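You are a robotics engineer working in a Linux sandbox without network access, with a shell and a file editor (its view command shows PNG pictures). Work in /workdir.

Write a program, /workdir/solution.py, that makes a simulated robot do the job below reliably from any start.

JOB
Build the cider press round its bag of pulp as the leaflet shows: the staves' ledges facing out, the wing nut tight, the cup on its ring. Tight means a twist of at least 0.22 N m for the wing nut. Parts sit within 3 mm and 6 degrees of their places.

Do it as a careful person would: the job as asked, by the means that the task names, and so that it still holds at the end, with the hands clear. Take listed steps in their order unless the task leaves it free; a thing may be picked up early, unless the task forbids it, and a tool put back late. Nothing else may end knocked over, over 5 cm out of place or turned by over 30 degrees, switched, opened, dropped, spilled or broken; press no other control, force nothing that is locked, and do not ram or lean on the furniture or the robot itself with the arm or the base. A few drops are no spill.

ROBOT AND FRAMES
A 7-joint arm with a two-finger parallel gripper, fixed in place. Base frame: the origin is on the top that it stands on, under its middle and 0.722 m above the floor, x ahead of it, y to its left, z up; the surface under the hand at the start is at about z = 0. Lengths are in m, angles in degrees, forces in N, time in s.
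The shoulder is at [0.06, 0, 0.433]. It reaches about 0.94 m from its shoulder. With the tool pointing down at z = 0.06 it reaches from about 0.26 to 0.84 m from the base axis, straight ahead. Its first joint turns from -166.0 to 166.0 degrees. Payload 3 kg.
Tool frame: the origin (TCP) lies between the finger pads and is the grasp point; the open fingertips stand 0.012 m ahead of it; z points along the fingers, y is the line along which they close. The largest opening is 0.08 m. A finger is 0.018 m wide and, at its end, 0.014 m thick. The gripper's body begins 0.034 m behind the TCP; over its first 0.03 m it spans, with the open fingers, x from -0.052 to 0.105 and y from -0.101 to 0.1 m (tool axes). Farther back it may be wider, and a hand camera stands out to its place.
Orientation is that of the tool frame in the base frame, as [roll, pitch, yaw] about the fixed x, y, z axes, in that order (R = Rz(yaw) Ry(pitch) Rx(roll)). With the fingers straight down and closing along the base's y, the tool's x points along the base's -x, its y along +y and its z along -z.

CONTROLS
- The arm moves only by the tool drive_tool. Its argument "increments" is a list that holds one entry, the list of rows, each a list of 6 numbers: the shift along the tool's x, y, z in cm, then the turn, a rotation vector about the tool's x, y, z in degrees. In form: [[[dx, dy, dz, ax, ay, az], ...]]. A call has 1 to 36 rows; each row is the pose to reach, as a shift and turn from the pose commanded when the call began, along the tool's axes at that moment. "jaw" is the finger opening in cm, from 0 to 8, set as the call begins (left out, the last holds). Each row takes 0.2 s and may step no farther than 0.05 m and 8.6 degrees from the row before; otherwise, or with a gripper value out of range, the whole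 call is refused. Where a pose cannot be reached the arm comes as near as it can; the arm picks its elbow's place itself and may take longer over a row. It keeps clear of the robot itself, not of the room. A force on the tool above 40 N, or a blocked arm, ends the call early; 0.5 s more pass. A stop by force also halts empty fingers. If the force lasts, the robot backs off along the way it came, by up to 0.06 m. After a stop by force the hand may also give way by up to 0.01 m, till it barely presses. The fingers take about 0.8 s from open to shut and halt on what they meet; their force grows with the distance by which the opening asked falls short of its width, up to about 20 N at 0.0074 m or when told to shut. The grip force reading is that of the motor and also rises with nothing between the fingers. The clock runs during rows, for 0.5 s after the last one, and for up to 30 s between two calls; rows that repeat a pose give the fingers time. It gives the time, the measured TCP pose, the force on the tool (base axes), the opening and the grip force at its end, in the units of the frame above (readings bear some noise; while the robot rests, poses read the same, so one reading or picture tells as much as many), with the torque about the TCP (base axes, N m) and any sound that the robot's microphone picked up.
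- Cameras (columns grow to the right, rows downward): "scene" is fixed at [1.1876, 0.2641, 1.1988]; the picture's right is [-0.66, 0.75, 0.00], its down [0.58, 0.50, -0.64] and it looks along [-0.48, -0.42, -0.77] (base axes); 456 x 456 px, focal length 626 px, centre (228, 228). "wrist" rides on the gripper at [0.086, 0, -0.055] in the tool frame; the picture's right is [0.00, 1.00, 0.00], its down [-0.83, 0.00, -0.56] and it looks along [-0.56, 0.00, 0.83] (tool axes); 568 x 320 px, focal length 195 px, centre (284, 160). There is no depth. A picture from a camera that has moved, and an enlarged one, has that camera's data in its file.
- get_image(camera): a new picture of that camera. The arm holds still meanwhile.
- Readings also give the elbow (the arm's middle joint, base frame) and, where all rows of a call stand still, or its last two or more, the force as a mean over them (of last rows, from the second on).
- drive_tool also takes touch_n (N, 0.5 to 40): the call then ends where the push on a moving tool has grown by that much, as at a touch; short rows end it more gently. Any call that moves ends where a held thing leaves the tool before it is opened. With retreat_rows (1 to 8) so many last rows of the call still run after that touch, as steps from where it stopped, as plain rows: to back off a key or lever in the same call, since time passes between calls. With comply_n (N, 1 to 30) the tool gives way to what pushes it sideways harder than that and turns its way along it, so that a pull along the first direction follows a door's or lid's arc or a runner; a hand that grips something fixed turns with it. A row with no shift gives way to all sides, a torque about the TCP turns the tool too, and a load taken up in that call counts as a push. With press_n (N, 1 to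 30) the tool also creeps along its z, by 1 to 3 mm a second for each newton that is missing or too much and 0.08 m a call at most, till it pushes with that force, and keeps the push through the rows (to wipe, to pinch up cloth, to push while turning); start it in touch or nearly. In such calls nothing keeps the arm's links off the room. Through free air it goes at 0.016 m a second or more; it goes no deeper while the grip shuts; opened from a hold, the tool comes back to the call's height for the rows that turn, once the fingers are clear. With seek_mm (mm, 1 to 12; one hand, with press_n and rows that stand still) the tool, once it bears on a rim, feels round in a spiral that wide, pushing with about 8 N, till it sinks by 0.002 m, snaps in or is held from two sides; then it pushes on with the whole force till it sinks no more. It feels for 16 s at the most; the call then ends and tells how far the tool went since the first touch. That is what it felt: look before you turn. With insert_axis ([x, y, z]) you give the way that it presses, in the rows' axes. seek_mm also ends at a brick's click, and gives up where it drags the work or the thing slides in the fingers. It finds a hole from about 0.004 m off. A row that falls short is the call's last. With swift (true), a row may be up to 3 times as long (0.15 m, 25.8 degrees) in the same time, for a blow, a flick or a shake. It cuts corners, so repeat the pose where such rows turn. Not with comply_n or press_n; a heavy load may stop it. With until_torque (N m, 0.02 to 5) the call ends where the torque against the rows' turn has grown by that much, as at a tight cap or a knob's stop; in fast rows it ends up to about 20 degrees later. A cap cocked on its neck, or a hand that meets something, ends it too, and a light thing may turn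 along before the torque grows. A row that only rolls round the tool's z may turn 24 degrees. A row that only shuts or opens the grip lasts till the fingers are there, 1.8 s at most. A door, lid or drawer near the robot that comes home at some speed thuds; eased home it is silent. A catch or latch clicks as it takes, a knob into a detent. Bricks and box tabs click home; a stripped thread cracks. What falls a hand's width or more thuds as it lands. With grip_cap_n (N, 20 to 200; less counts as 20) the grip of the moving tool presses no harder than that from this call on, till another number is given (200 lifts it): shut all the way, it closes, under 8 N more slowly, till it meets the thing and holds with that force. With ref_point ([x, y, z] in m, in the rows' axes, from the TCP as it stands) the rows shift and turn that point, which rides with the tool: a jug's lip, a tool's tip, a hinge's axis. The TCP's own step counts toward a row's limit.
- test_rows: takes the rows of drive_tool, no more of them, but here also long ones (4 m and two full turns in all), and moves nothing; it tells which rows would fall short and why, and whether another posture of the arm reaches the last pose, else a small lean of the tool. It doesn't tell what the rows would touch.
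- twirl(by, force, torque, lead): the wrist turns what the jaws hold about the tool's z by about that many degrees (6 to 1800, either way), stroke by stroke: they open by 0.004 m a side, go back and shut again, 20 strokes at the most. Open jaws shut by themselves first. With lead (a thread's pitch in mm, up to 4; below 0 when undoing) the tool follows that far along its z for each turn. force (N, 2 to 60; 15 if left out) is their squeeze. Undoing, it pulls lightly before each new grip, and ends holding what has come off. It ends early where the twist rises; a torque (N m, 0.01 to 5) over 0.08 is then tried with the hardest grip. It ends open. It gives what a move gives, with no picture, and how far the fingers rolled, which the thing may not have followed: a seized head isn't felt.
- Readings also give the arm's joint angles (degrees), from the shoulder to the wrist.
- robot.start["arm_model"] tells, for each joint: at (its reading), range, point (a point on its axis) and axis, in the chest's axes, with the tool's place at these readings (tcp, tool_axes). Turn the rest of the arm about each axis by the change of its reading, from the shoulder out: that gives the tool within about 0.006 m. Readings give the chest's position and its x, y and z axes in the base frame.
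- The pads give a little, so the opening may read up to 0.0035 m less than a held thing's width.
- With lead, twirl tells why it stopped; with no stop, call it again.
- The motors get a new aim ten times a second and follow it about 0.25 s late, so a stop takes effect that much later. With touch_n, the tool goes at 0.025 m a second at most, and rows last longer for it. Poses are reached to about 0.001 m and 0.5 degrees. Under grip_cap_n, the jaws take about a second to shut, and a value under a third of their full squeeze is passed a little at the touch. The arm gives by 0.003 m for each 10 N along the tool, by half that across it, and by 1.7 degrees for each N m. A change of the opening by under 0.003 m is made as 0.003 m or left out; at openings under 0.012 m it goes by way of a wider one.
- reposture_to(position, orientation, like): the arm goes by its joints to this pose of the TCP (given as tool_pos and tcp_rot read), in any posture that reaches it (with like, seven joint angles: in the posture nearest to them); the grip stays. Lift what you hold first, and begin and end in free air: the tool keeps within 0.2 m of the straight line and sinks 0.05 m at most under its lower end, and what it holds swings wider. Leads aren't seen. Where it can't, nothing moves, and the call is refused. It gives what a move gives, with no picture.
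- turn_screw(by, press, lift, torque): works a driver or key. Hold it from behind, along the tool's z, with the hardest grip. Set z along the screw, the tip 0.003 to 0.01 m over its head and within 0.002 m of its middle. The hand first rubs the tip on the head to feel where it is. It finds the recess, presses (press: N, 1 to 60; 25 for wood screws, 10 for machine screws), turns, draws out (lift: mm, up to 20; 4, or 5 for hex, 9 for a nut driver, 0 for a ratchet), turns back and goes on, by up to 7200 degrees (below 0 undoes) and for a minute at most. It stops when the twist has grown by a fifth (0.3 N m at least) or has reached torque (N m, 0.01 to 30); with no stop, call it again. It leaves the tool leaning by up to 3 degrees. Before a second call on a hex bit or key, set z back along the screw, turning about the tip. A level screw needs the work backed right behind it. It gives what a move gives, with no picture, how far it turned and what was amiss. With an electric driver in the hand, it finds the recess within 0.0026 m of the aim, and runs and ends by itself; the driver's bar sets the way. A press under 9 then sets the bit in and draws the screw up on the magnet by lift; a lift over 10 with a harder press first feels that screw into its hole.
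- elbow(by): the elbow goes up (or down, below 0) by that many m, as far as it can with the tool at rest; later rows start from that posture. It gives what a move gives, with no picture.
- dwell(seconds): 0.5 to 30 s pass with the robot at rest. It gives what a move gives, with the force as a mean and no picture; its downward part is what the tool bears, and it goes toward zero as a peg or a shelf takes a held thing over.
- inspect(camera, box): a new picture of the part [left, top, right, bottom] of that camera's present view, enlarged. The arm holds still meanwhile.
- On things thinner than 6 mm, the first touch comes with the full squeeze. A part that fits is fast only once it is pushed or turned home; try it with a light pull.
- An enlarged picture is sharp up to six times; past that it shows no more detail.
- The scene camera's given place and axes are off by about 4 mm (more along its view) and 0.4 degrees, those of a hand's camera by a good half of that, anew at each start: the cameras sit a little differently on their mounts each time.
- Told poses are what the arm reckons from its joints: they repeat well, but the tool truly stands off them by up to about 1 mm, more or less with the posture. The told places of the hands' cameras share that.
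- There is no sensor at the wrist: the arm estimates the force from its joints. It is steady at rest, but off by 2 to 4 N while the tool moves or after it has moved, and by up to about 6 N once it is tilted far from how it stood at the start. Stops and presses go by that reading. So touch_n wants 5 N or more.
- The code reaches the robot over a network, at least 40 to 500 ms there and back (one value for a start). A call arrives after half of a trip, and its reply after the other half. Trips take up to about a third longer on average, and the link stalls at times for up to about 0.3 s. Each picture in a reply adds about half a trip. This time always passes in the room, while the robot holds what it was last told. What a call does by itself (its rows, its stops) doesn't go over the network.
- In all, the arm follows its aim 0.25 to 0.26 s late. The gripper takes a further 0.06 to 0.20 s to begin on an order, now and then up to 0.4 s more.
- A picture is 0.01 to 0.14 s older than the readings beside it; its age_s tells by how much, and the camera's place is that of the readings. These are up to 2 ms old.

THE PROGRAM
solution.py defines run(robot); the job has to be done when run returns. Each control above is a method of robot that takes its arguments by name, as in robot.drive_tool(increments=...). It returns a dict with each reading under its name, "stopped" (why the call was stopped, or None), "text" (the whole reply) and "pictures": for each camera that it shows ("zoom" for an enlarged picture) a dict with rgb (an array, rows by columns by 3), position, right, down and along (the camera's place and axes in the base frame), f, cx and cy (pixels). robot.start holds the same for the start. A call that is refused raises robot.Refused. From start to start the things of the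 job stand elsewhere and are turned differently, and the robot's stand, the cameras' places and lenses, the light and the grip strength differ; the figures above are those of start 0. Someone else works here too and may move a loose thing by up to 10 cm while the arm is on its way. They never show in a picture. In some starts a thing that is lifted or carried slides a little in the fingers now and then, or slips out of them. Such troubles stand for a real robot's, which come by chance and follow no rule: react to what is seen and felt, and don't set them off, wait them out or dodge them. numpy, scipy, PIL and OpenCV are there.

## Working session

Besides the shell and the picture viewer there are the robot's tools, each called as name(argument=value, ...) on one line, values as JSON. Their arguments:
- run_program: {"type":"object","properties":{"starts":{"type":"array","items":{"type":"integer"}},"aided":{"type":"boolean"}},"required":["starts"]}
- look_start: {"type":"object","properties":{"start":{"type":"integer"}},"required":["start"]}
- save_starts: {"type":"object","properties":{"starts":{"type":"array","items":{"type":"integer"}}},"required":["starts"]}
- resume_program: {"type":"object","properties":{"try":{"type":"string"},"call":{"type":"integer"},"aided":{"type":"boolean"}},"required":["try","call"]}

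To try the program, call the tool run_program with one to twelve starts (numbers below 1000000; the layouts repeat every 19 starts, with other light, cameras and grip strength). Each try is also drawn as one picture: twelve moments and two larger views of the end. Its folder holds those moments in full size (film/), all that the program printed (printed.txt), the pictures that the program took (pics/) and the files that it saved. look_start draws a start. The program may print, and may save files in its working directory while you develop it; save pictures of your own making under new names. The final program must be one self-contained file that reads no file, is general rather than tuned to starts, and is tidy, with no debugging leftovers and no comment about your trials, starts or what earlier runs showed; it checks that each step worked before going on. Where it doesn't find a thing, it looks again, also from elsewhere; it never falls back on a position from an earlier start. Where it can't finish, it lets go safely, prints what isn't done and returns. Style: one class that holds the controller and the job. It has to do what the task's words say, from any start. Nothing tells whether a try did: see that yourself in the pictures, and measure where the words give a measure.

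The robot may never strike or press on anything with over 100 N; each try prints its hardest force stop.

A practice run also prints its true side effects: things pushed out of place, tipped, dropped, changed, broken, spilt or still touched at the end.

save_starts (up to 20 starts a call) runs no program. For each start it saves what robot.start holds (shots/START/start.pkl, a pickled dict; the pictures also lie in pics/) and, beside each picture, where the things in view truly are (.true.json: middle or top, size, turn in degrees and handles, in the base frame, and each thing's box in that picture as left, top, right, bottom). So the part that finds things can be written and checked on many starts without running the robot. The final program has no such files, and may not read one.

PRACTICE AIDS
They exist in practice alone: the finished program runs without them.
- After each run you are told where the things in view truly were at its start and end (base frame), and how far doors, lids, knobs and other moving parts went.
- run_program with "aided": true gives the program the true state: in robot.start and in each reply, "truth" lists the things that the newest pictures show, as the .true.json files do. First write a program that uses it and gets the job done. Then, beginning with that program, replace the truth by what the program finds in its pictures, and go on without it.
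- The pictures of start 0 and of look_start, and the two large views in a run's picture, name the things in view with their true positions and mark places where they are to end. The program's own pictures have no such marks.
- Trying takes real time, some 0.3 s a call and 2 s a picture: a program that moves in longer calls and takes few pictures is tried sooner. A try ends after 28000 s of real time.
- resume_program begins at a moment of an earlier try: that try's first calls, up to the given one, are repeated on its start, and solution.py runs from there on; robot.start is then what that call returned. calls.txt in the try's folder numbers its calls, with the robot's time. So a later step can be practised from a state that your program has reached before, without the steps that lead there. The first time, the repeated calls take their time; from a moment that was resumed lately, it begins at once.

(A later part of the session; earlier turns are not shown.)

```bash
cd /workdir && grep -n "stand moved\|^## state\|stand wide" runs/053_start160/log.txt | awk '/state/{printf "\n%s %s: ",$3,$5; next} /wide/{printf "W"; next} {printf "%s ",$(NF-1)}' | cut -c1-200; echo; awk '/## state 14/{f=1} /## state 16/{f=0} f' runs/053_start160/log.txt | tail -n 42 | cut -c1-150; awk '/## state 16/{f=1} f' runs/053_start160/log.txt | grep -m4 view
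```

```text
0.87 0.87 0.87 0.86 0.87 0.87 
1 152.2: 0.82 0.8 0.8 0.81 
2 196.9: W0.85 0.85 0.84 0.85 0.85 0.87 0.84 
3 252.5: W0.86 0.87 0.85 
4 301.2: W0.78 0.81 0.8 0.81 0.8 
5 351.4: 0.75 0.78 0.77 0.8 
6 444.4: W0.77 0.73 0.72 0.72 0.72 0.71 
7 530.4: 0.81 0.82 0.82 0.82 0.81 
8 627.4: 0.82 0.83 0.81 0.81 0.83 
9 679.7: W0.86 0.79 0.8 0.84 0.78 
10 739.0: 0.75 0.72 0.76 0.74 0.79 
11 833.0: 0.76 0.83 0.8 0.73 
12 886.1: 0.79 0.76 0.74 0.76 0.8 
13 933.6: 0.85 0.83 0.79 0.77 0.8 0.82 W0.63 0.78 0.74 0.8 
14 1012.8: W0.87 0.9 0.9 0.89 0.87 W0.75 0.81 0.82 0.66 W0.81 0.81 0.81 0.82 0.81 0.83 0.81 0.81 0.81 0.82 0.84 0.83 0.84 0.81 0.8 0.85 0.83 0.82 0.81 0.81 0.82 0.83 0.82 0.81 0.82 0.84 
15 1557.4: W0.71 0.71 
16 1593.3: 
17 2840.0: 

  stand moved [ 0.25 -0.09 -0.   -0.05  0.1   1.4 ] support 0.81 206.17
   [view 280]
   [view 281]
  in seat [ -1.3  -1.  205. ][  0.2  -0.2 -42.2] [0.75, 0.35, 0.35, 0.35, 0.26, 0.27, 0.36, 0.41, 0.34, 0.28, 0.27, 0.37] 57.43
    lag 0.26 True 0 0
  feel None short [ 0.37 -0.02  0.85] force [-1.  -0.8 -0.2]
    nudged [ 0.2  -0.1   0.36] 0.0283
    aside [-0.55 -0.85  0.  ]
  stand moved [ 0.06 -0.14 -0.1   0.03  0.06 -0.54] support 0.82 204.58
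   [view 282]
   [view 283]
  in seat [ -1.4  -0.8 204.8][  0.5   0.5 -77. ] [0.84, 0.82, 0.35, 0.44, 0.35, 0.35, 0.24, 0.28, 0.33, 0.4, 0.37, 0.84] 66.12
    lag 0.18 True 0 0
  feel None short [-0.15  0.59  0.12] force [-1.1  0.7  0.3]
    nudged [ 0.12 -0.33  0.28] 0.0301
    aside [-0.74 -0.56  0.  ]
  stand moved [-0.27  0.27  0.3   0.06  1.43 -1.98] support 0.84 187.52
   [view 284]
   [view 285]
  in seat [ -1.4  -0.8 204.5][  0.2   0.8 -92.3] [0.46, 0.83, 0.82, 0.33, 0.44, 0.45, 0.35, 0.34, 0.25, 0.24, 0.24, 0.39] 69.89
    lag 19.98 True 1 0
## state 15 time 1557.4 cpu 266
== 1557 slide [ 0.  0. 26.][-180.   40. -160.] 0.06 [  15.   24.    7.  145.   68.   40. -162.]
  confirm cup [352.8 257.1  28.4][  0.3   0.1 100. ] moved [0.0039, 0.7] support 0.87 61.78
   [view 286]
  confirm cup [353.  257.6  28.3][ 0.3  0.1 95.8] moved [0.0005, 4.18] support 0.87 119.78
   [view 287]
  feel None short [-0.12 -0.18 -0.32] force [ 2.4 -0.1 -1.2]
  feel None short [-0.18  0.06  0.43] force [ 2.7 -0.1 -0.6]
  stand wide 0.56 [0.71, 0.7, 0.71, 0.62, 0.39]
  stand moved [-6.11  1.31  0.74 -0.08  6.06 14.63] support 0.71 242.85
   [view 288]
   [view 289]
  ring [ 0.39 -0.5   0.6 ] 0.78 35.09
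  in seat [117.9   3.5  18.5][  -1.4   -0.7 -174.8] [0.46] 63.65
  feel None short [0.68 0.39 0.53] force [ 2.  -0.6 -0.3]
  feel None short [0.7  0.51 0.41] force [ 4.9 -1.4 -0.2]
  stand moved [-0.17  0.5  -1.14  0.4  -6.33 -1.02] support 0.71 255.27
   [view 290]
   [view 291]
  ring [ 0.1  -0.29  0.79] 0.76 35.39
  in seat [116.2   0.4  18.5][  -1.8   -0.8 -174.9] [0.48] 63.53
   [view 292]
   [view 293]
   [view 294]
   [view 295]
```

```bash
cd /workdir && export OMP_NUM_THREADS=1 OPENBLAS_NUM_THREADS=1; python3 dev/t_views.py 053_start160 2 1.35 288 291 292 294
```

```text
(no output)
```

View /workdir/pics/views.png

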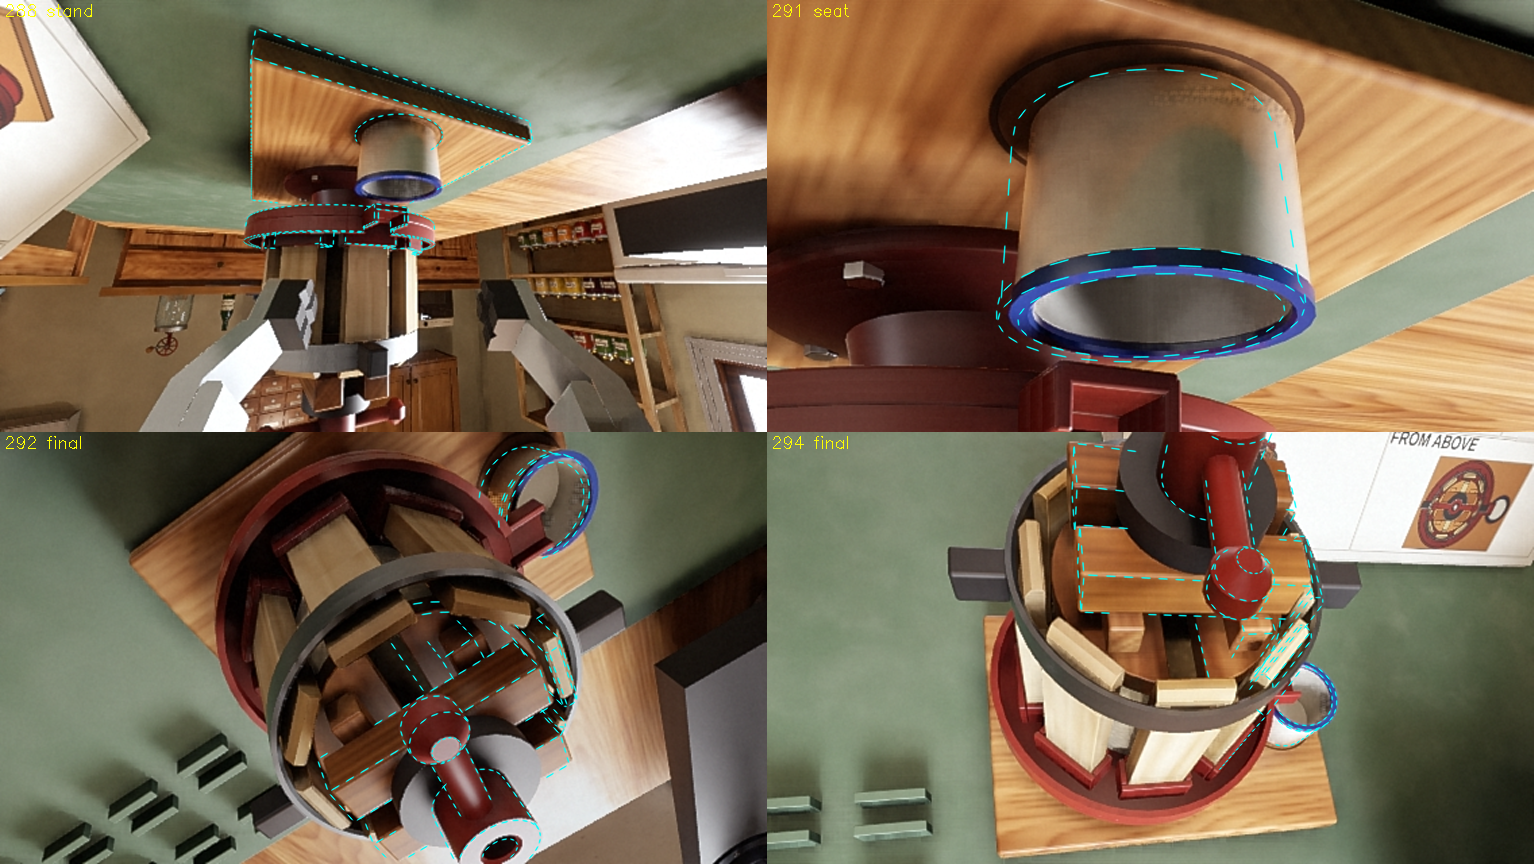

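```bash
cd /workdir && for r in runs/053*; do echo -n "${r: -3} W=$(grep -c 'stand wide' $r/log.txt) "; grep -h "^mat \|^stand \[[ 0-9.-]*\]\[" $r/log.txt | sed 's/^mat \([0-9]*\) \[[^]]*\] [-0-9.]*/\1/; s/^stand \[[^]]*\]\[[^]]*\]//' | tr '\n' ' '; echo; done; grep -A1 "stand wide" runs/053_start160/log.txt | grep moved | cut -c1-90; grep -n "def settle_poses" -A42 dev/p3_vision.py | cut -c1-190; grep -n "JITTER" dev/*.py | grep "p[0-9]" | cut -c1-150
```

```text
157 W=0 19 [0.79, 3256.54] [ 0.0004  0.0024 -0.0052 -0.0003  0.0008  0.0025]  [0.9, 1713.4] [ 0.0006  0.0023 -0.0051 -0.0009  0.0006  0.0025] 
158 W=0 19 [0.68, 3111.38] [-0.0004  0.0011 -0.0023 -0.0043  0.0027 -0.0029]  [0.84, 1710.3] [-0.0001  0.0005 -0.0028 -0.0059  0.0018 -0.002 ] 
159 W=0 20 [0.73, 3186.55] [-0.0032  0.0011  0.002   0.0011 -0.0015  0.0001]  [0.82, 1879.43] [-0.0029  0.0007  0.0014  0.0008 -0.002   0.0004] 
160 W=10 17 [0.74, 2828.89] [-0.0007  0.0022 -0.0002  0.0049  0.0087 -0.0018]  [0.53, 1811.41] [-0.0004  0.0007 -0.0011  0.0042  0.0103 -0.003 ] 
161 W=0 23 [0.71, 4013.41] [-0.0014  0.0012 -0.0018  0.0024  0.0036  0.0001]  [0.65, 1873.83] [-0.0016  0.001  -0.0025  0.0023  0.0034 -0.0005] 
162 W=0 19 [0.76, 3096.69] [ 0.0007 -0.0013 -0.0021  0.0011  0.0026 -0.0018]  [0.86, 1766.23] [ 0.0009 -0.0013 -0.0023  0.0008  0.0026 -0.0011] 
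163 W=0 18 [0.78, 2875.7] [-0.0009 -0.0004  0.002  -0.0026 -0.0021 -0.0013]  [0.81, 1888.83] [-0.001   0.0001  0.0015 -0.0005 -0.0017 -0.0014] 
164 W=0 17 [0.8, 2859.46] [ 0.0009  0.0003  0.0017  0.0013  0.0012 -0.0025]  [0.86, 1734.86] [ 0.001   0.0001  0.0013  0.0006  0.0013 -0.0019] 
165 W=1 16 [0.77, 2746.65] [ 0.0008  0.0013 -0.0014  0.0017 -0.0019  0.0012]  [0.78, 1679.25] [ 0.0009  0.001  -0.0016  0.0013 -0.0016  0.0015] 
166 W=0 22 [0.72, 3131.15] [-0.0002 -0.0014  0.0021  0.001   0.0053 -0.    ]  [0.81, 1964.38] [-0.0002 -0.0007  0.0021  0.0035  0.0057  0.0005] 
167 W=0 21 [0.82, 3091.75] [-0.0011  0.0009 -0.0054 -0.0009  0.005  -0.0045]  [0.81, 1730.11] [-0.0005  0.0017 -0.0055 -0.0001  0.0045 -0.0036] 
168 W=0 18 [0.78, 3086.93] [ 0.0022  0.0014 -0.002   0.0001  0.0015  0.0002]  [0.87, 1807.08] [ 0.0019  0.0012 -0.0023  0.0001  0.0024  0.0009] 
  stand moved [  4.27   2.74  -0.17   3.8  -13.87   6.75] support 0.85 316.89
  stand moved [-1.11  2.27 -1.1   0.59 -3.54  3.27] support 0.86 392.61
  stand moved [-2.28 -4.87 -0.1  -8.76  0.04  0.03] support 0.78 290.15
  stand moved [-1.55  3.79 -0.5   3.53  0.13 -8.36] support 0.77 308.35
  stand moved [-3.56 -2.65  0.1  -7.97 -3.26  6.03] support 0.86 171.74
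  stand moved [ 5.98 -0.12 -1.56 -5.72 -6.73 -5.13] support 0.63 149.25
  stand moved [-5.27  1.89  2.09  0.98  1.61  6.42] support 0.87 217.74
  stand moved [ 4.13 -0.25 -0.65 -3.19 -6.83 -0.56] support 0.75 147.34
  stand moved [  1.81  -4.98  -1.27  -7.74 -10.36  -1.18] support 0.81 274.47
  stand moved [-6.11  1.31  0.74 -0.08  6.06 14.63] support 0.71 242.85
126:def settle_poses(things, spreads, views, others, reach, mount_spread=STEADY, view_spread=STEADY):
127-    """Least-squares fit of the things' edges to the nearest ones in the pictures.
128-
129-    Each thing may move by about its spread, and its rounded edges may show a little inside its shape.
130-    The camera's common error (which is returned) and each picture's own are fitted too.
131-    """
132-    found, blocks = [], []
133-    for (i, thing), (k, view) in product(enumerate(things), enumerate(views)):
134-        e = edge_profiles(view, thing, [t for t in [*things, *others] if t is not thing], reach)
135-        if e:
136-            own = -lever(e, view.pose[:3, 3]) @ np.kron(np.eye(2), view.pose[:3, :3])
137-            shrink = np.sum(thing.shape.inward[e.index] @ thing.pose[:3, :3].T * e.across, 1)
138-            blocks.append(np.c_[own, np.kron(np.eye(len(things))[i], lever(e, thing.pose[:3, 3])),
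139-                                np.kron(np.eye(len(views))[k], own), np.outer(shrink, np.eye(len(things))[i])])
140-            found.append(e)
141-    if not found:
142-        return np.zeros(6)
143-    scale = block_diag(mount_spread, *spreads, *[view_spread] * len(views), 0.2 * MM * np.eye(len(things)))
144-    levers = np.concatenate(blocks) @ scale
145-    offsets, strengths = (np.concatenate(p) for p in zip(*map(edge_peaks, found)))
146-    noise = np.concatenate([np.full(len(e.mid), 0.15 * MM + 0.3 * e.pixel) for e in found])
147-    weight = np.concatenate([e.weight for e in found]) / (2 * noise) ** 2
148-    rows, x = np.arange(len(levers)), np.zeros(len(scale))
149-    for share in (0.5, 0.4, 0.3, 0.2, 0.15, 0.1):
150-        width = np.maximum(share * reach, 1.5 * noise)[:, None]
151-        likely = strengths ** 2 * np.exp(-0.5 * ((offsets - (levers @ x)[:, None]) / width) ** 2)
152-        best = likely.argmax(1)
153-        weighted = levers.T * weight * likely[rows, best]
154-        x = np.linalg.solve(weighted @ levers + np.eye(len(x)), weighted @ offsets[rows, best])
155-    changes = scale @ x
156-    for thing, twist, bevel in zip(things, changes[6:-len(things)].reshape(-1, 6), changes[-len(things):]):
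157-        thing.pose, thing.bevel = twisted(thing.pose, twist), np.clip(thing.bevel + bevel, 0, 0.6 * MM)
158-    return changes[:6]
159-
160-
161-def edge_support(thing, views, others):
162-    """How well (0 to 1) the pictures, within their masks, bear out all of the thing's visible edges, and their count."""
163-    hits, seen = np.zeros((2, len(thing.shape.mid)))
164-    for view in views:
165-        pixel = np.linalg.norm(thing.pose[:3, 3] - view.pose[:3, 3]) / view.f
166-        e = edge_profiles(view, thing, others, 2 * MM + 2 * pixel, 21)
167-        if e:
168-            offset, strength = edge_peaks(e)
dev/p3_vision.py:19:JITTER = leeway(0.3, 0.3, 0.04, 0.04)
dev/p3_vision.py:186:        settle_poses([thing], [spread], views, others, reach, view_spread=JITTER)
dev/p8_job.py:7:            error = settle_poses(things, spreads, views, self.others(*things), reach * MM, leeway(3, 3, 0.3, 0.3), JITTER)
```

```bash
cd /workdir && cat > dev/t_cal.py <<'EOF'
"""t_cal.py run... : first calibration again from the run's pictures; caches the state before the second calibration"""
import sys; sys.path.insert(0,'/workdir/dev')
from t_run1 import *
def allviews(R,extra):
    V=[]; n=None
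    for f in sorted(glob.glob(R+'/pics/*_zoom.json'),key=lambda f:int(os.path.basename(f).split('_')[0])):
        d=json.load(open(f))
        if V and n is None and abs(d['f']-V[0].f)>1: n=len(V)
        if n and len(V)>=n+extra: break
        d['rgb']=cv2.imread(f[:-4]+'png')[...,::-1]; v=make_view(d,np.eye(4)); v.tool=v.told@inverse(CAMERA); v.blockers=[Record(shape=finger_shape(80),pose=v.tool)]; V.append(v)
    return V[:n],V[n:]
def prepared(r):
    R=glob.glob('/workdir/runs/%s*'%r)[0]; V,N=allviews(R,4); job=getjob('050_start145',1); job.things=job.things[:1]; job.mat=None; job.mount=np.eye(4); job.survey=lambda *a:V; c='/tmp/cal_%s.pk'%r
    if not os.path.exists(c):
        job.find_mat(); st=find_parts({'stand':1},V,job.table_cells(),job.things,job.mat,job.random)[0]
        d=pickle.load(open(R+'/state01.pk','rb')); pickle.dump((job.mount,job.mat.pose,st.pose,[t[:2] for t in d['things'] if t[0] in PARTS and t[0]!='stand' and not t[2]]),open(c,'wb'))
    job.mount,m,s,rest=pickle.load(open(c,'rb')); job.mat,job.stand=make_thing('mat',m),make_thing('stand',s); job.things=[job.things[0],job.mat,job.stand,*[make_thing(*t) for t in rest]]
    for v in V+N: v.pose=v.told@job.mount; v.mask=None
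    return job,V,N
def rep(tag,job,V,N):
    t=twist_between(np.eye(4),job.mount)
    print(tag.ljust(14),'stand %.2f mat %.2f'%(edge_support(job.stand,N,job.others(job.stand))[0],edge_support(job.mat,V,job.others(job.mat))[0]),(t*1000).round(1),show(job.stand.pose))
if __name__=='__main__':
  for r in sys.argv[1:]:
    job,V,N=prepared(r); rep(r,job,V,N); S=[leeway(2, 0, 0, 0.2), leeway(3, 2, 1, 1)]
    for k in range(3): job.calibrate([job.mat,job.stand],S,V+N,(5,3,2,1.5)); rep('again',job,V,N)
    job,V,N=prepared(r); job.calibrate([job.mat,job.stand],S,V+N,(8,8,5,5,3,2,1.5)); rep('wide',job,V,N)
    job,V,N=prepared(r); job.calibrate([job.stand],S[1:],N,(8,5,3)); rep('near',job,V,N); job.calibrate([job.mat,job.stand],S,V+N,(5,3,2,1.5)); rep('near,all',job,V,N)
EOF
export OMP_NUM_THREADS=1 OPENBLAS_NUM_THREADS=1; (timeout 500 python3 -u dev/t_cal.py 053_start160 > /tmp/h1.txt 2>&1 & timeout 500 python3 -u dev/t_cal.py 053_start161 > /tmp/h2.txt 2>&1; wait); cut -c1-150 /tmp/h1.txt; echo; cut -c1-150 /tmp/h2.txt
```

```text
mat 17 [0.39 0.35 0.  ] 89.85 [0.74, 2828.89] [-0.    0.   -0.    0.    0.01 -0.  ]
stand [0.8] []
053_start160   stand 0.45 mat 0.78 [-0.7  2.2 -0.2  4.9  8.7 -1.8] [299.9 374.4   8. ][ -0.1  -0.1 -90.3]
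again          stand 0.53 mat 0.72 [-0.4  0.7 -1.1  4.2 10.3 -3. ] [299.4 375.5   9.5][  0.1   0.1 -90.2]
again          stand 0.53 mat 0.71 [-0.4  0.7 -1.2  4.2 10.3 -3. ] [299.4 375.5   9.6][  0.1   0.1 -90.2]
again          stand 0.53 mat 0.71 [-0.4  0.7 -1.2  4.2 10.3 -3. ] [299.4 375.5   9.6][  0.1   0.1 -90.2]
wide           stand 0.53 mat 0.71 [-0.4  0.7 -1.2  4.2 10.3 -3. ] [299.4 375.5   9.6][  0.1   0.1 -90.2]
near           stand 0.72 mat 0.78 [-1.9 -0.  -2.2  5.2 16.  -9.2] [299.3 375.4   9.4][  0.3   0.2 -89.8]
near,all       stand 0.55 mat 0.70 [-0.3  0.8 -1.3  4.4 10.5 -3.5] [299.3 375.5   9.6][  0.1   0.1 -90.1]

mat 23 [ 0.45 -0.11  0.  ] 46.25 [0.71, 4013.41] [-0.  0. -0.  0.  0.  0.]
stand [0.71] []
053_start161   stand 0.62 mat 0.73 [-1.4  1.2 -1.8  2.4  3.6  0.1] [394.6 -28.1   8.3][  -0.    -0.1 -133.8]
again          stand 0.65 mat 0.73 [-1.6  1.  -2.5  2.3  3.4 -0.5] [394.2 -28.3   9.7][   0.    -0.1 -133.8]
again          stand 0.65 mat 0.73 [-1.6  1.  -2.5  2.3  3.4 -0.5] [394.2 -28.3   9.7][   0.    -0.1 -133.8]
again          stand 0.65 mat 0.73 [-1.6  1.  -2.5  2.3  3.4 -0.5] [394.2 -28.3   9.7][   0.    -0.1 -133.8]
wide           stand 0.65 mat 0.73 [-1.6  1.  -2.5  2.3  3.4 -0.5] [394.2 -28.3   9.7][   0.    -0.1 -133.8]
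near           stand 0.71 mat 0.73 [-1.2  0.1 -2.2  0.6  3.6 -5.6] [393.9 -28.6   8.6][   0.2   -0.1 -133.5]
near,all       stand 0.65 mat 0.73 [-1.5  1.  -2.5  2.4  3.3 -0.7] [394.2 -28.3   9.7][   0.    -0.1 -133.8]
```

```bash
cd /workdir && cat > dev/t_cal2.py <<'EOF'
import sys; sys.path.insert(0,'/workdir/dev')
from t_cal import *
from t_views import getview
for r in sys.argv[1:]:
    job,V,N=prepared(r); S=[leeway(2, 0, 0, 0.2), leeway(3, 2, 1, 1)]; job.calibrate([job.mat,job.stand],S,V+N,(5,3,2,1.5)); rep(r,job,V,N)
    for v in N:
        t=refit(make_thing('stand',job.stand.pose),[v],job.others(job.stand),leeway(4,3,1,1),job.random); refit(t,[v],job.others(job.stand),leeway(1,1,.5,.5),job.random)
        e=twist_between(job.stand.pose,t.pose); c=v.pose[:3,:3]
        print('  ',show(v.tool),'%.2f'%t.support,(e*1000).round(1),'cam',(e[:3]@c*1000).round(1),(e[3:]@c*1000).round(1))
    for v in V:
        t=make_thing('mat',job.mat.pose); p=v.pose.copy()
        x=settle_poses([t],[leeway(0,0,0,0)],[v],job.others(job.mat),.005,leeway(3,3,.3,.3)); v.pose=p@twisted(np.eye(4),x); x+=settle_poses([t],[leeway(0,0,0,0)],[v],job.others(job.mat),.002,leeway(1,1,.1,.1)); v.pose=p
        print('   V',show(v.tool),(x*1000).round(1),'%.2f'%edge_support(job.mat,[v],job.others(job.mat))[0])
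EOF
export OMP_NUM_THREADS=1 OPENBLAS_NUM_THREADS=1; timeout 500 python3 -u dev/t_cal2.py 053_start160 | cut -c1-170; timeout 500 python3 -u dev/t_cal2.py 053_start161 | grep -v "   V" | cut -c1-170; grep -n "def snap" -A26 dev/p6_control.py | cut -c1-170; grep -n "def make_view" -A10 dev/p3_vision.py | cut -c1-170
```

```text
053_start160   stand 0.53 mat 0.72 [-0.4  0.7 -1.1  4.2 10.3 -3. ] [299.4 375.5   9.5][  0.1   0.1 -90.2]
   [480.6 314.6 321.1][-148.   -30.5  103.6] 0.90 [ 0.1 -2.  -1.7 -7.6 -2.8  2.7] cam [-0.1  1.7  1.9] [-8.4 -1.6  1.1]
   [362.  516.  342.7][-149.3  -10.4  160.4] 0.89 [ 2.2 -0.4 -0.7 -1.8 -8.9  0.4] cam [0.5 1.9 1.3] [-8.1 -1.2  3.9]
   [194.  489.1 342.3][-148.9  -10.9 -133.6] 0.87 [ 1.4  0.8 -0.2 -0.1 -2.9  0.5] cam [-0.5  1.2  1. ] [-1.7 -2.4 -0.4]
   [360.1 233.2 347. ][ 150.4   -6.7 -154.2] 0.87 [-4.4 -0.   0.1 -4.8  4.6  6.4] cam [ 1.5 -4.  -1.1] [ 8.4 -1.2 -3.5]
   V [ 349.8 -138.1  371.3][179.7 -19.1 143.1] [ 0.9 -1.2  0.3 -5.6 -1.  -0.6] 0.71
   V [ 292.4 -361.9  371.6][179.9 -19.1  83.4] [ 0.4 -0.1  0.  -0.2  0.6  0.5] 0.85
   V [ 491.  -363.9  372.3][-180.   -19.    83.3] [-0.4 -0.  -0.  -0.4 -0.7 -0.2] 0.85
   V [ 492.6 -163.3  371.7][179.9 -19.   83.1] [ 0.2 -0.6  0.5 -2.5 -2.8  1.9] 0.81
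   V [491.8  36.8 371.7][180.  -19.   83.4] [ 0.4  0.  -1.1  1.3 -2.8  0.9] 0.59
   V [362.5  92.3 371.2][-179.9  -19.1  173.1] [-0.2  0.5  0.8 -0.2  1.1 -0.2] 0.82
   V [550.8 262.6 371.4][-179.8  -19.1  143.3] [ 0.5  0.7  0.3  1.3 -1.1 -0.6] 0.83
   V [724.7 241.5 371.4][-179.9  -19.   113. ] [-0.2 -0.1  1.1  0.8 -0.1 -2. ] 0.83
   V [724.4 441.4 371.1][-179.9  -18.8  113.2] [-0.6 -2.2  0.3  2.6  1.7 -3.5] 0.53
   V [562.8 492.6 371.3][179.9 -18.9 173.3] [-0.7  0.6  2.7  2.8  3.1 -2.4] 0.61
   V [517.8 621.4 378.8][168.4 -13.3 176.5] [-0.5  0.6  1.9  1.  -2.4 -0.5] 0.52
   V [357.8 525.1 371.9][ 179.8  -18.8 -157. ] [-1.2  1.4  2.6  0.6  4.4  1.1] 0.47
   V [363.  292.2 371.2][179.8 -18.8 173.1] [ 1.2  0.4  0.6 -0.3 -1.5  2.2] 0.60
   V [157.5 325.2 371.2][ 179.9  -18.8 -156.7] [ 1.8  0.7 -1.6 -0.6 -3.8  5. ] 0.55
   V [158.  524.8 371.4][ 180.   -18.9 -156.8] [ 0.9  0.6 -1.9  1.1 -1.5  2.7] 0.71
   V [162.5 692.4 371.6][-179.8  -19.   173. ] [-0.2  0.8  1.   0.4 -1.6 -1.8] 0.64
   V [351.8 661.2 371.7][179.9 -19.1 143. ] [ 1.   1.6  0.6  5.4 -2.2 -1.3] 0.73
053_start161   stand 0.65 mat 0.73 [-1.6  1.  -2.5  2.3  3.4 -0.5] [394.2 -28.3   9.7][   0.    -0.1 -133.8]
   [546.3 -91.9 338.2][-147.8  -15.    78.2] 0.82 [-0.1 -0.9 -0.8 -5.4 -1.9  0.8] cam [0.4 0.6 0.9] [-5.   1.5  2.5]
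   [441.2  88.6 358.2][-157.3    2.3  135.3] 0.73 [ 1.4 -0.5 -0.4 -1.5 -3.7  0.8] cam [0.8 1.  0.8] [-3.7  0.9  1.5]
   [ 341.4 -116.   370.4][161.1  -7.4 149.1] 0.85 [-1.7  0.7 -0.6  0.7  2.6  2. ] cam [-0.5 -1.8 -0.4] [ 3.1 -0.3 -1.3]
   [ 434.6 -145.3  361.4][ 160.2    5.2 -128.6] 0.81 [-0.4 -0.5 -0.8 -2.   3.3  3.4] cam [-0.3 -1.   0.2] [ 4.5  2.4 -0.6]
229:    def snap(self, points=None, margin=0.01):
230-        """A picture by the hand's camera, enlarged to the points, or to all above the fingers."""
231-        box_ = np.array([93, 0, 475, 215])
232-        if points is not None:
233-            camera = Record(pose=self.tool @ CAMERA @ self.mount, f=self.focal, centre=WRIST_SIZE / 2)
234-            pixels = project(camera, points)
235-            pad = margin * camera.f / np.linalg.norm(points - camera.pose[:3, 3], axis=1).min()
236-            low, high = np.clip([pixels.min(0) - pad, pixels.max(0) + pad], 0, WRIST_SIZE)
237-            half = WRIST_SIZE * np.clip(((high - low) / WRIST_SIZE).max(), 1 / 6, 1) / 2
238-            middle = np.clip((low + high) / 2, half, WRIST_SIZE - half)
239-            box_ = np.r_[middle - half, middle + half]
240-        picture = self.robot.inspect(camera="wrist", box=np.round(box_).astype(int).tolist())["pictures"]["zoom"]
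241-        view = make_view(picture, self.mount)
242-        self.aim = self.tool = view.tool = view.told @ inverse(CAMERA)
243-        view.blockers = [Record(shape=finger_shape(round(self.width / MM)), pose=view.tool)]
244-        return view
245-
246-    def face(self, point, eyes, merit=None):
247-        """Takes the camera to the best of the eyes that it can reach, looking at the point."""
248-        clutter, options = self.clutter(), []
249-        for k, eye in enumerate(eyes):
250-            along = unit(point - eye)
251-            side = unit(np.cross(along, [0.6, 0.8, 0.01]))
252-            frame = pose(eye, np.c_[side, np.cross(along, side), along])
253-            tools = np.array([frame @ turn(Z, roll) @ inverse(SIGHT) for roll in range(0, 360, 30)])
254-            for tool in tools[self.air(tools, clutter) > 0.02]:
255-                joints = self.postures(tool)[:12, 0]
22:def make_view(picture, mount=None):
23-    """A picture with its camera; mount corrects the camera's told pose."""
24-    axes = Rotation.from_matrix(np.array([picture[k] for k in ("right", "down", "along")]).T)
25-    told = pose(picture["position"], axes.as_matrix())
26-    return Record(told=told, pose=told if mount is None else told @ mount, f=picture["f"],
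27-                  centre=np.array([picture["cx"], picture["cy"]]) - 0.5,
28-                  size=np.array(picture["rgb"].shape[1::-1]), blockers=[], mask=None,
29-                  image=picture["rgb"].astype(np.float32))
30-
31-
32-def project(view, points):
```

```bash
cd /workdir && sed -n 1,72p dev/p2_arm.py | cut -c1-170; sed -n 108,125p dev/p3_vision.py | cut -c1-170; cat runs/053_start160/pics/$(ls runs/053_start160/pics | grep zoom.json | head -1) | cut -c1-600 | tr -d '\n '; echo; sed -n 60,62p runs/053_start160/calls.txt | cut -c1-200
```

```text
# ---------------------------------------------------------------- the arm's kinematics

SHOULDER = np.array([0.06, 0.0, 0.433])
UPPER_ARM, FOREARM, ELBOW_OFFSET = 0.316, 0.384, 0.0825
LINKS = [pose(SHOULDER), turn(X, -90), turn(X, 90) @ shift(z=UPPER_ARM),
         turn(X, 90) @ shift(ELBOW_OFFSET), turn(X, -90) @ shift(-ELBOW_OFFSET, 0, FOREARM),
         turn(X, 90), turn(X, 90) @ shift(0.088)]
FLANGE = shift(z=0.207)
READING_SIGN = np.array([1, 1, 1, -1, 1, -1, 1])
READING_ZERO = np.array([0, 0, 0, 0, 0, 180, 180])

# Balls that cover the arm: link, centre in the link's frame (mm), radius (mm).
ARM_BALLS = [(0, 0, 70, 0, 60), (0, 0, -70, 0, 60), (2, 0, 0, -190, 60), (2, 0, 0, -110, 60), (2, 82, 60, 0, 62),
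             (3, 0, 0, 60, 62), (3, -82, 80, 0, 62), (4, 0, 0, -220, 60), (4, 0, 50, -160, 55),
             (4, 0, 80, -100, 42), (4, 0, 82, -45, 45), (4, 0, 78, 0, 54), (5, 0, 0, -5, 54), (5, 45, 10, 0, 50),
             *[(6, 0, 0, z, 48) for z in (-42, -10, 22, 54, 86)]]
BALL_LINK = np.array([ball[0] for ball in ARM_BALLS])
BALL_PLACE = np.array([[*ball[1:4], 1000] for ball in ARM_BALLS]) * MM
BALL_SIZE = np.array([ball[4] for ball in ARM_BALLS]) * MM


def spin(radians):
    t = np.zeros(np.shape(radians) + (4, 4))
    t[..., 0, 0] = t[..., 1, 1] = np.cos(radians)
    t[..., 1, 0] = np.sin(radians)
    t[..., 0, 1] = -t[..., 1, 0]
    t[..., 2, 2] = t[..., 3, 3] = 1
    return t


def link_poses(joints):
    """Poses of the seven links and of the tool for joint readings (..., 7)."""
    q = np.radians(np.asarray(joints) * READING_SIGN + READING_ZERO)
    t, frames = np.eye(4), []
    for k, link in enumerate(LINKS):
        t = t @ link @ spin(q[..., k])
        frames.append(t)
    return np.stack([*frames, t @ FLANGE], -3)


def arm_balls(frames):
    return np.einsum("...kij,kj->...ki", frames[..., BALL_LINK, :3, :], BALL_PLACE)


def solve_arm(tool, rolls):
    """Joint readings (roll, 4 branches, 7) that put the tool there; NaN where none do."""
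    q7 = np.radians(rolls + READING_ZERO[6])
    wrist = tool @ inverse(FLANGE) @ spin(-q7) @ inverse(LINKS[6])
    u = np.einsum("nji,nj->ni", wrist[:, :3, :3], SHOULDER - wrist[:, :3, 3])
    upper, fore = complex(-ELBOW_OFFSET, -UPPER_ARM), complex(-ELBOW_OFFSET, FOREARM)
    with np.errstate(invalid="ignore"):
        bend = np.arccos((abs(upper) ** 2 + abs(fore) ** 2 - np.sum(u * u, 1)) / (2 * abs(upper) * abs(fore)))
        q4 = np.angle(upper) - np.angle(fore) + bend
        v = upper * np.exp(-1j * q4) - fore
        lean = np.arcsin(u[:, 2] / v.real)
    answers = []
    for q5 in (lean, np.pi - lean):
        q6 = np.arctan2(v.imag, v.real * np.cos(q5)) - np.arctan2(u[:, 1], u[:, 0])
        below = LINKS[3] @ spin(q4) @ LINKS[4] @ spin(q5) @ LINKS[5] @ spin(q6)
        r = wrist[:, :3, :3] @ below[:, :3, :3].transpose(0, 2, 1)
        for side in (1, -1):
            answers.append(np.c_[np.arctan2(side * r[:, 1, 2], side * r[:, 0, 2]),
                                 side * np.arccos(np.clip(r[:, 2, 2], -1, 1)),
                                 np.arctan2(side * r[:, 2, 1], -side * r[:, 2, 0]), q4, q5, q6, q7])
    joints = (np.degrees(np.stack(answers, 1)) - READING_ZERO) * READING_SIGN
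    joints[..., :6] = (joints[..., :6] + 180) % 360 - 180
    return joints


def outreach(points):
    found = [e for e in (edge_profiles(v, thing, others, np.clip(2.6 * swept, 3 * MM, 25 * MM), 61) for v in views) if e]
    if not found:
        return
    levers = np.concatenate([lever(e, thing.pose[:3, 3]) for e in found]) @ spread / found[0].step
    merit = np.concatenate([(e.strength - gaussian_filter1d(e.strength, max(8, 3 * e.pixel / e.step), axis=1))
                            * e.weight[:, None] for e in found])
    merit[:, [0, -1]] = 0
    chosen = rng.permutation(len(merit))[:400]
    levers, merit, rows = levers[chosen], merit[chosen], np.arange(len(chosen))
    tries = np.r_[np.zeros((1, 6)), rng.normal(size=(2000, 6))]
    for blur in (2.5, 1.8, 1.2, 0.8, 0.6):
        columns = np.clip(np.rint(tries @ levers.T + 30), 0, 60).astype(int)
        score = gaussian_filter1d(merit, blur, axis=1)[rows, columns].mean(1)
        best = tries[np.argsort(0.001 * np.sum(tries ** 2, 1) - score)[:20]]
        tries = np.r_[best, np.repeat(best, 30, 0) + rng.normal(size=(600, 6)) * blur / 12]
    thing.pose = twisted(thing.pose, spread @ best[0])


{"position":[0.299,-0.1003,0.4501],"right":[0.6012,0.7991,0.0048],"down":[0.7708,-0.5815,0.2603],"along":[0.2108,-0.1528,-0.9655],"f":289.3,"cx":284.0,"cy":237.9,"age_s":0.023}
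60 116.9 s drive_tool
61 117.0 s inspect
62 118.0 s drive_tool
```

```bash
cd /workdir; ls; wc -l dev/p*.py solution.py
```

```text
data
dev
pics
runs
shots
solution.py
start0
tools
   202 dev/p1_geom.py
    74 dev/p2_arm.py
   188 dev/p3_vision.py
   109 dev/p4_shapes.py
   152 dev/p4b_grips.py
   356 dev/p5_find.py
   288 dev/p6_control.py
   308 dev/p7_plan.py
   670 dev/p8_job.py
  2398 solution.py
  4745 total
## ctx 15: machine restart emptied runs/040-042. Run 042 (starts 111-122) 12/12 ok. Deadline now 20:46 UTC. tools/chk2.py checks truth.
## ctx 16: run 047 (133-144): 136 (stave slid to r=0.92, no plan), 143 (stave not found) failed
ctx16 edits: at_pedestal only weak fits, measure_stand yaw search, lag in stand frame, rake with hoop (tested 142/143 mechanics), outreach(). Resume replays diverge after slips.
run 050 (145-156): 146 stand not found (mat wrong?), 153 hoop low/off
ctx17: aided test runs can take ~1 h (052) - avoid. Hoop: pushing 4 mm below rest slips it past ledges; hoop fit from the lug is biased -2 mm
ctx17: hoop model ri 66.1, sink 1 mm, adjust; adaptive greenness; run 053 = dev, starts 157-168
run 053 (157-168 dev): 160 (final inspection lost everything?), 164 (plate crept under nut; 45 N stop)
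```

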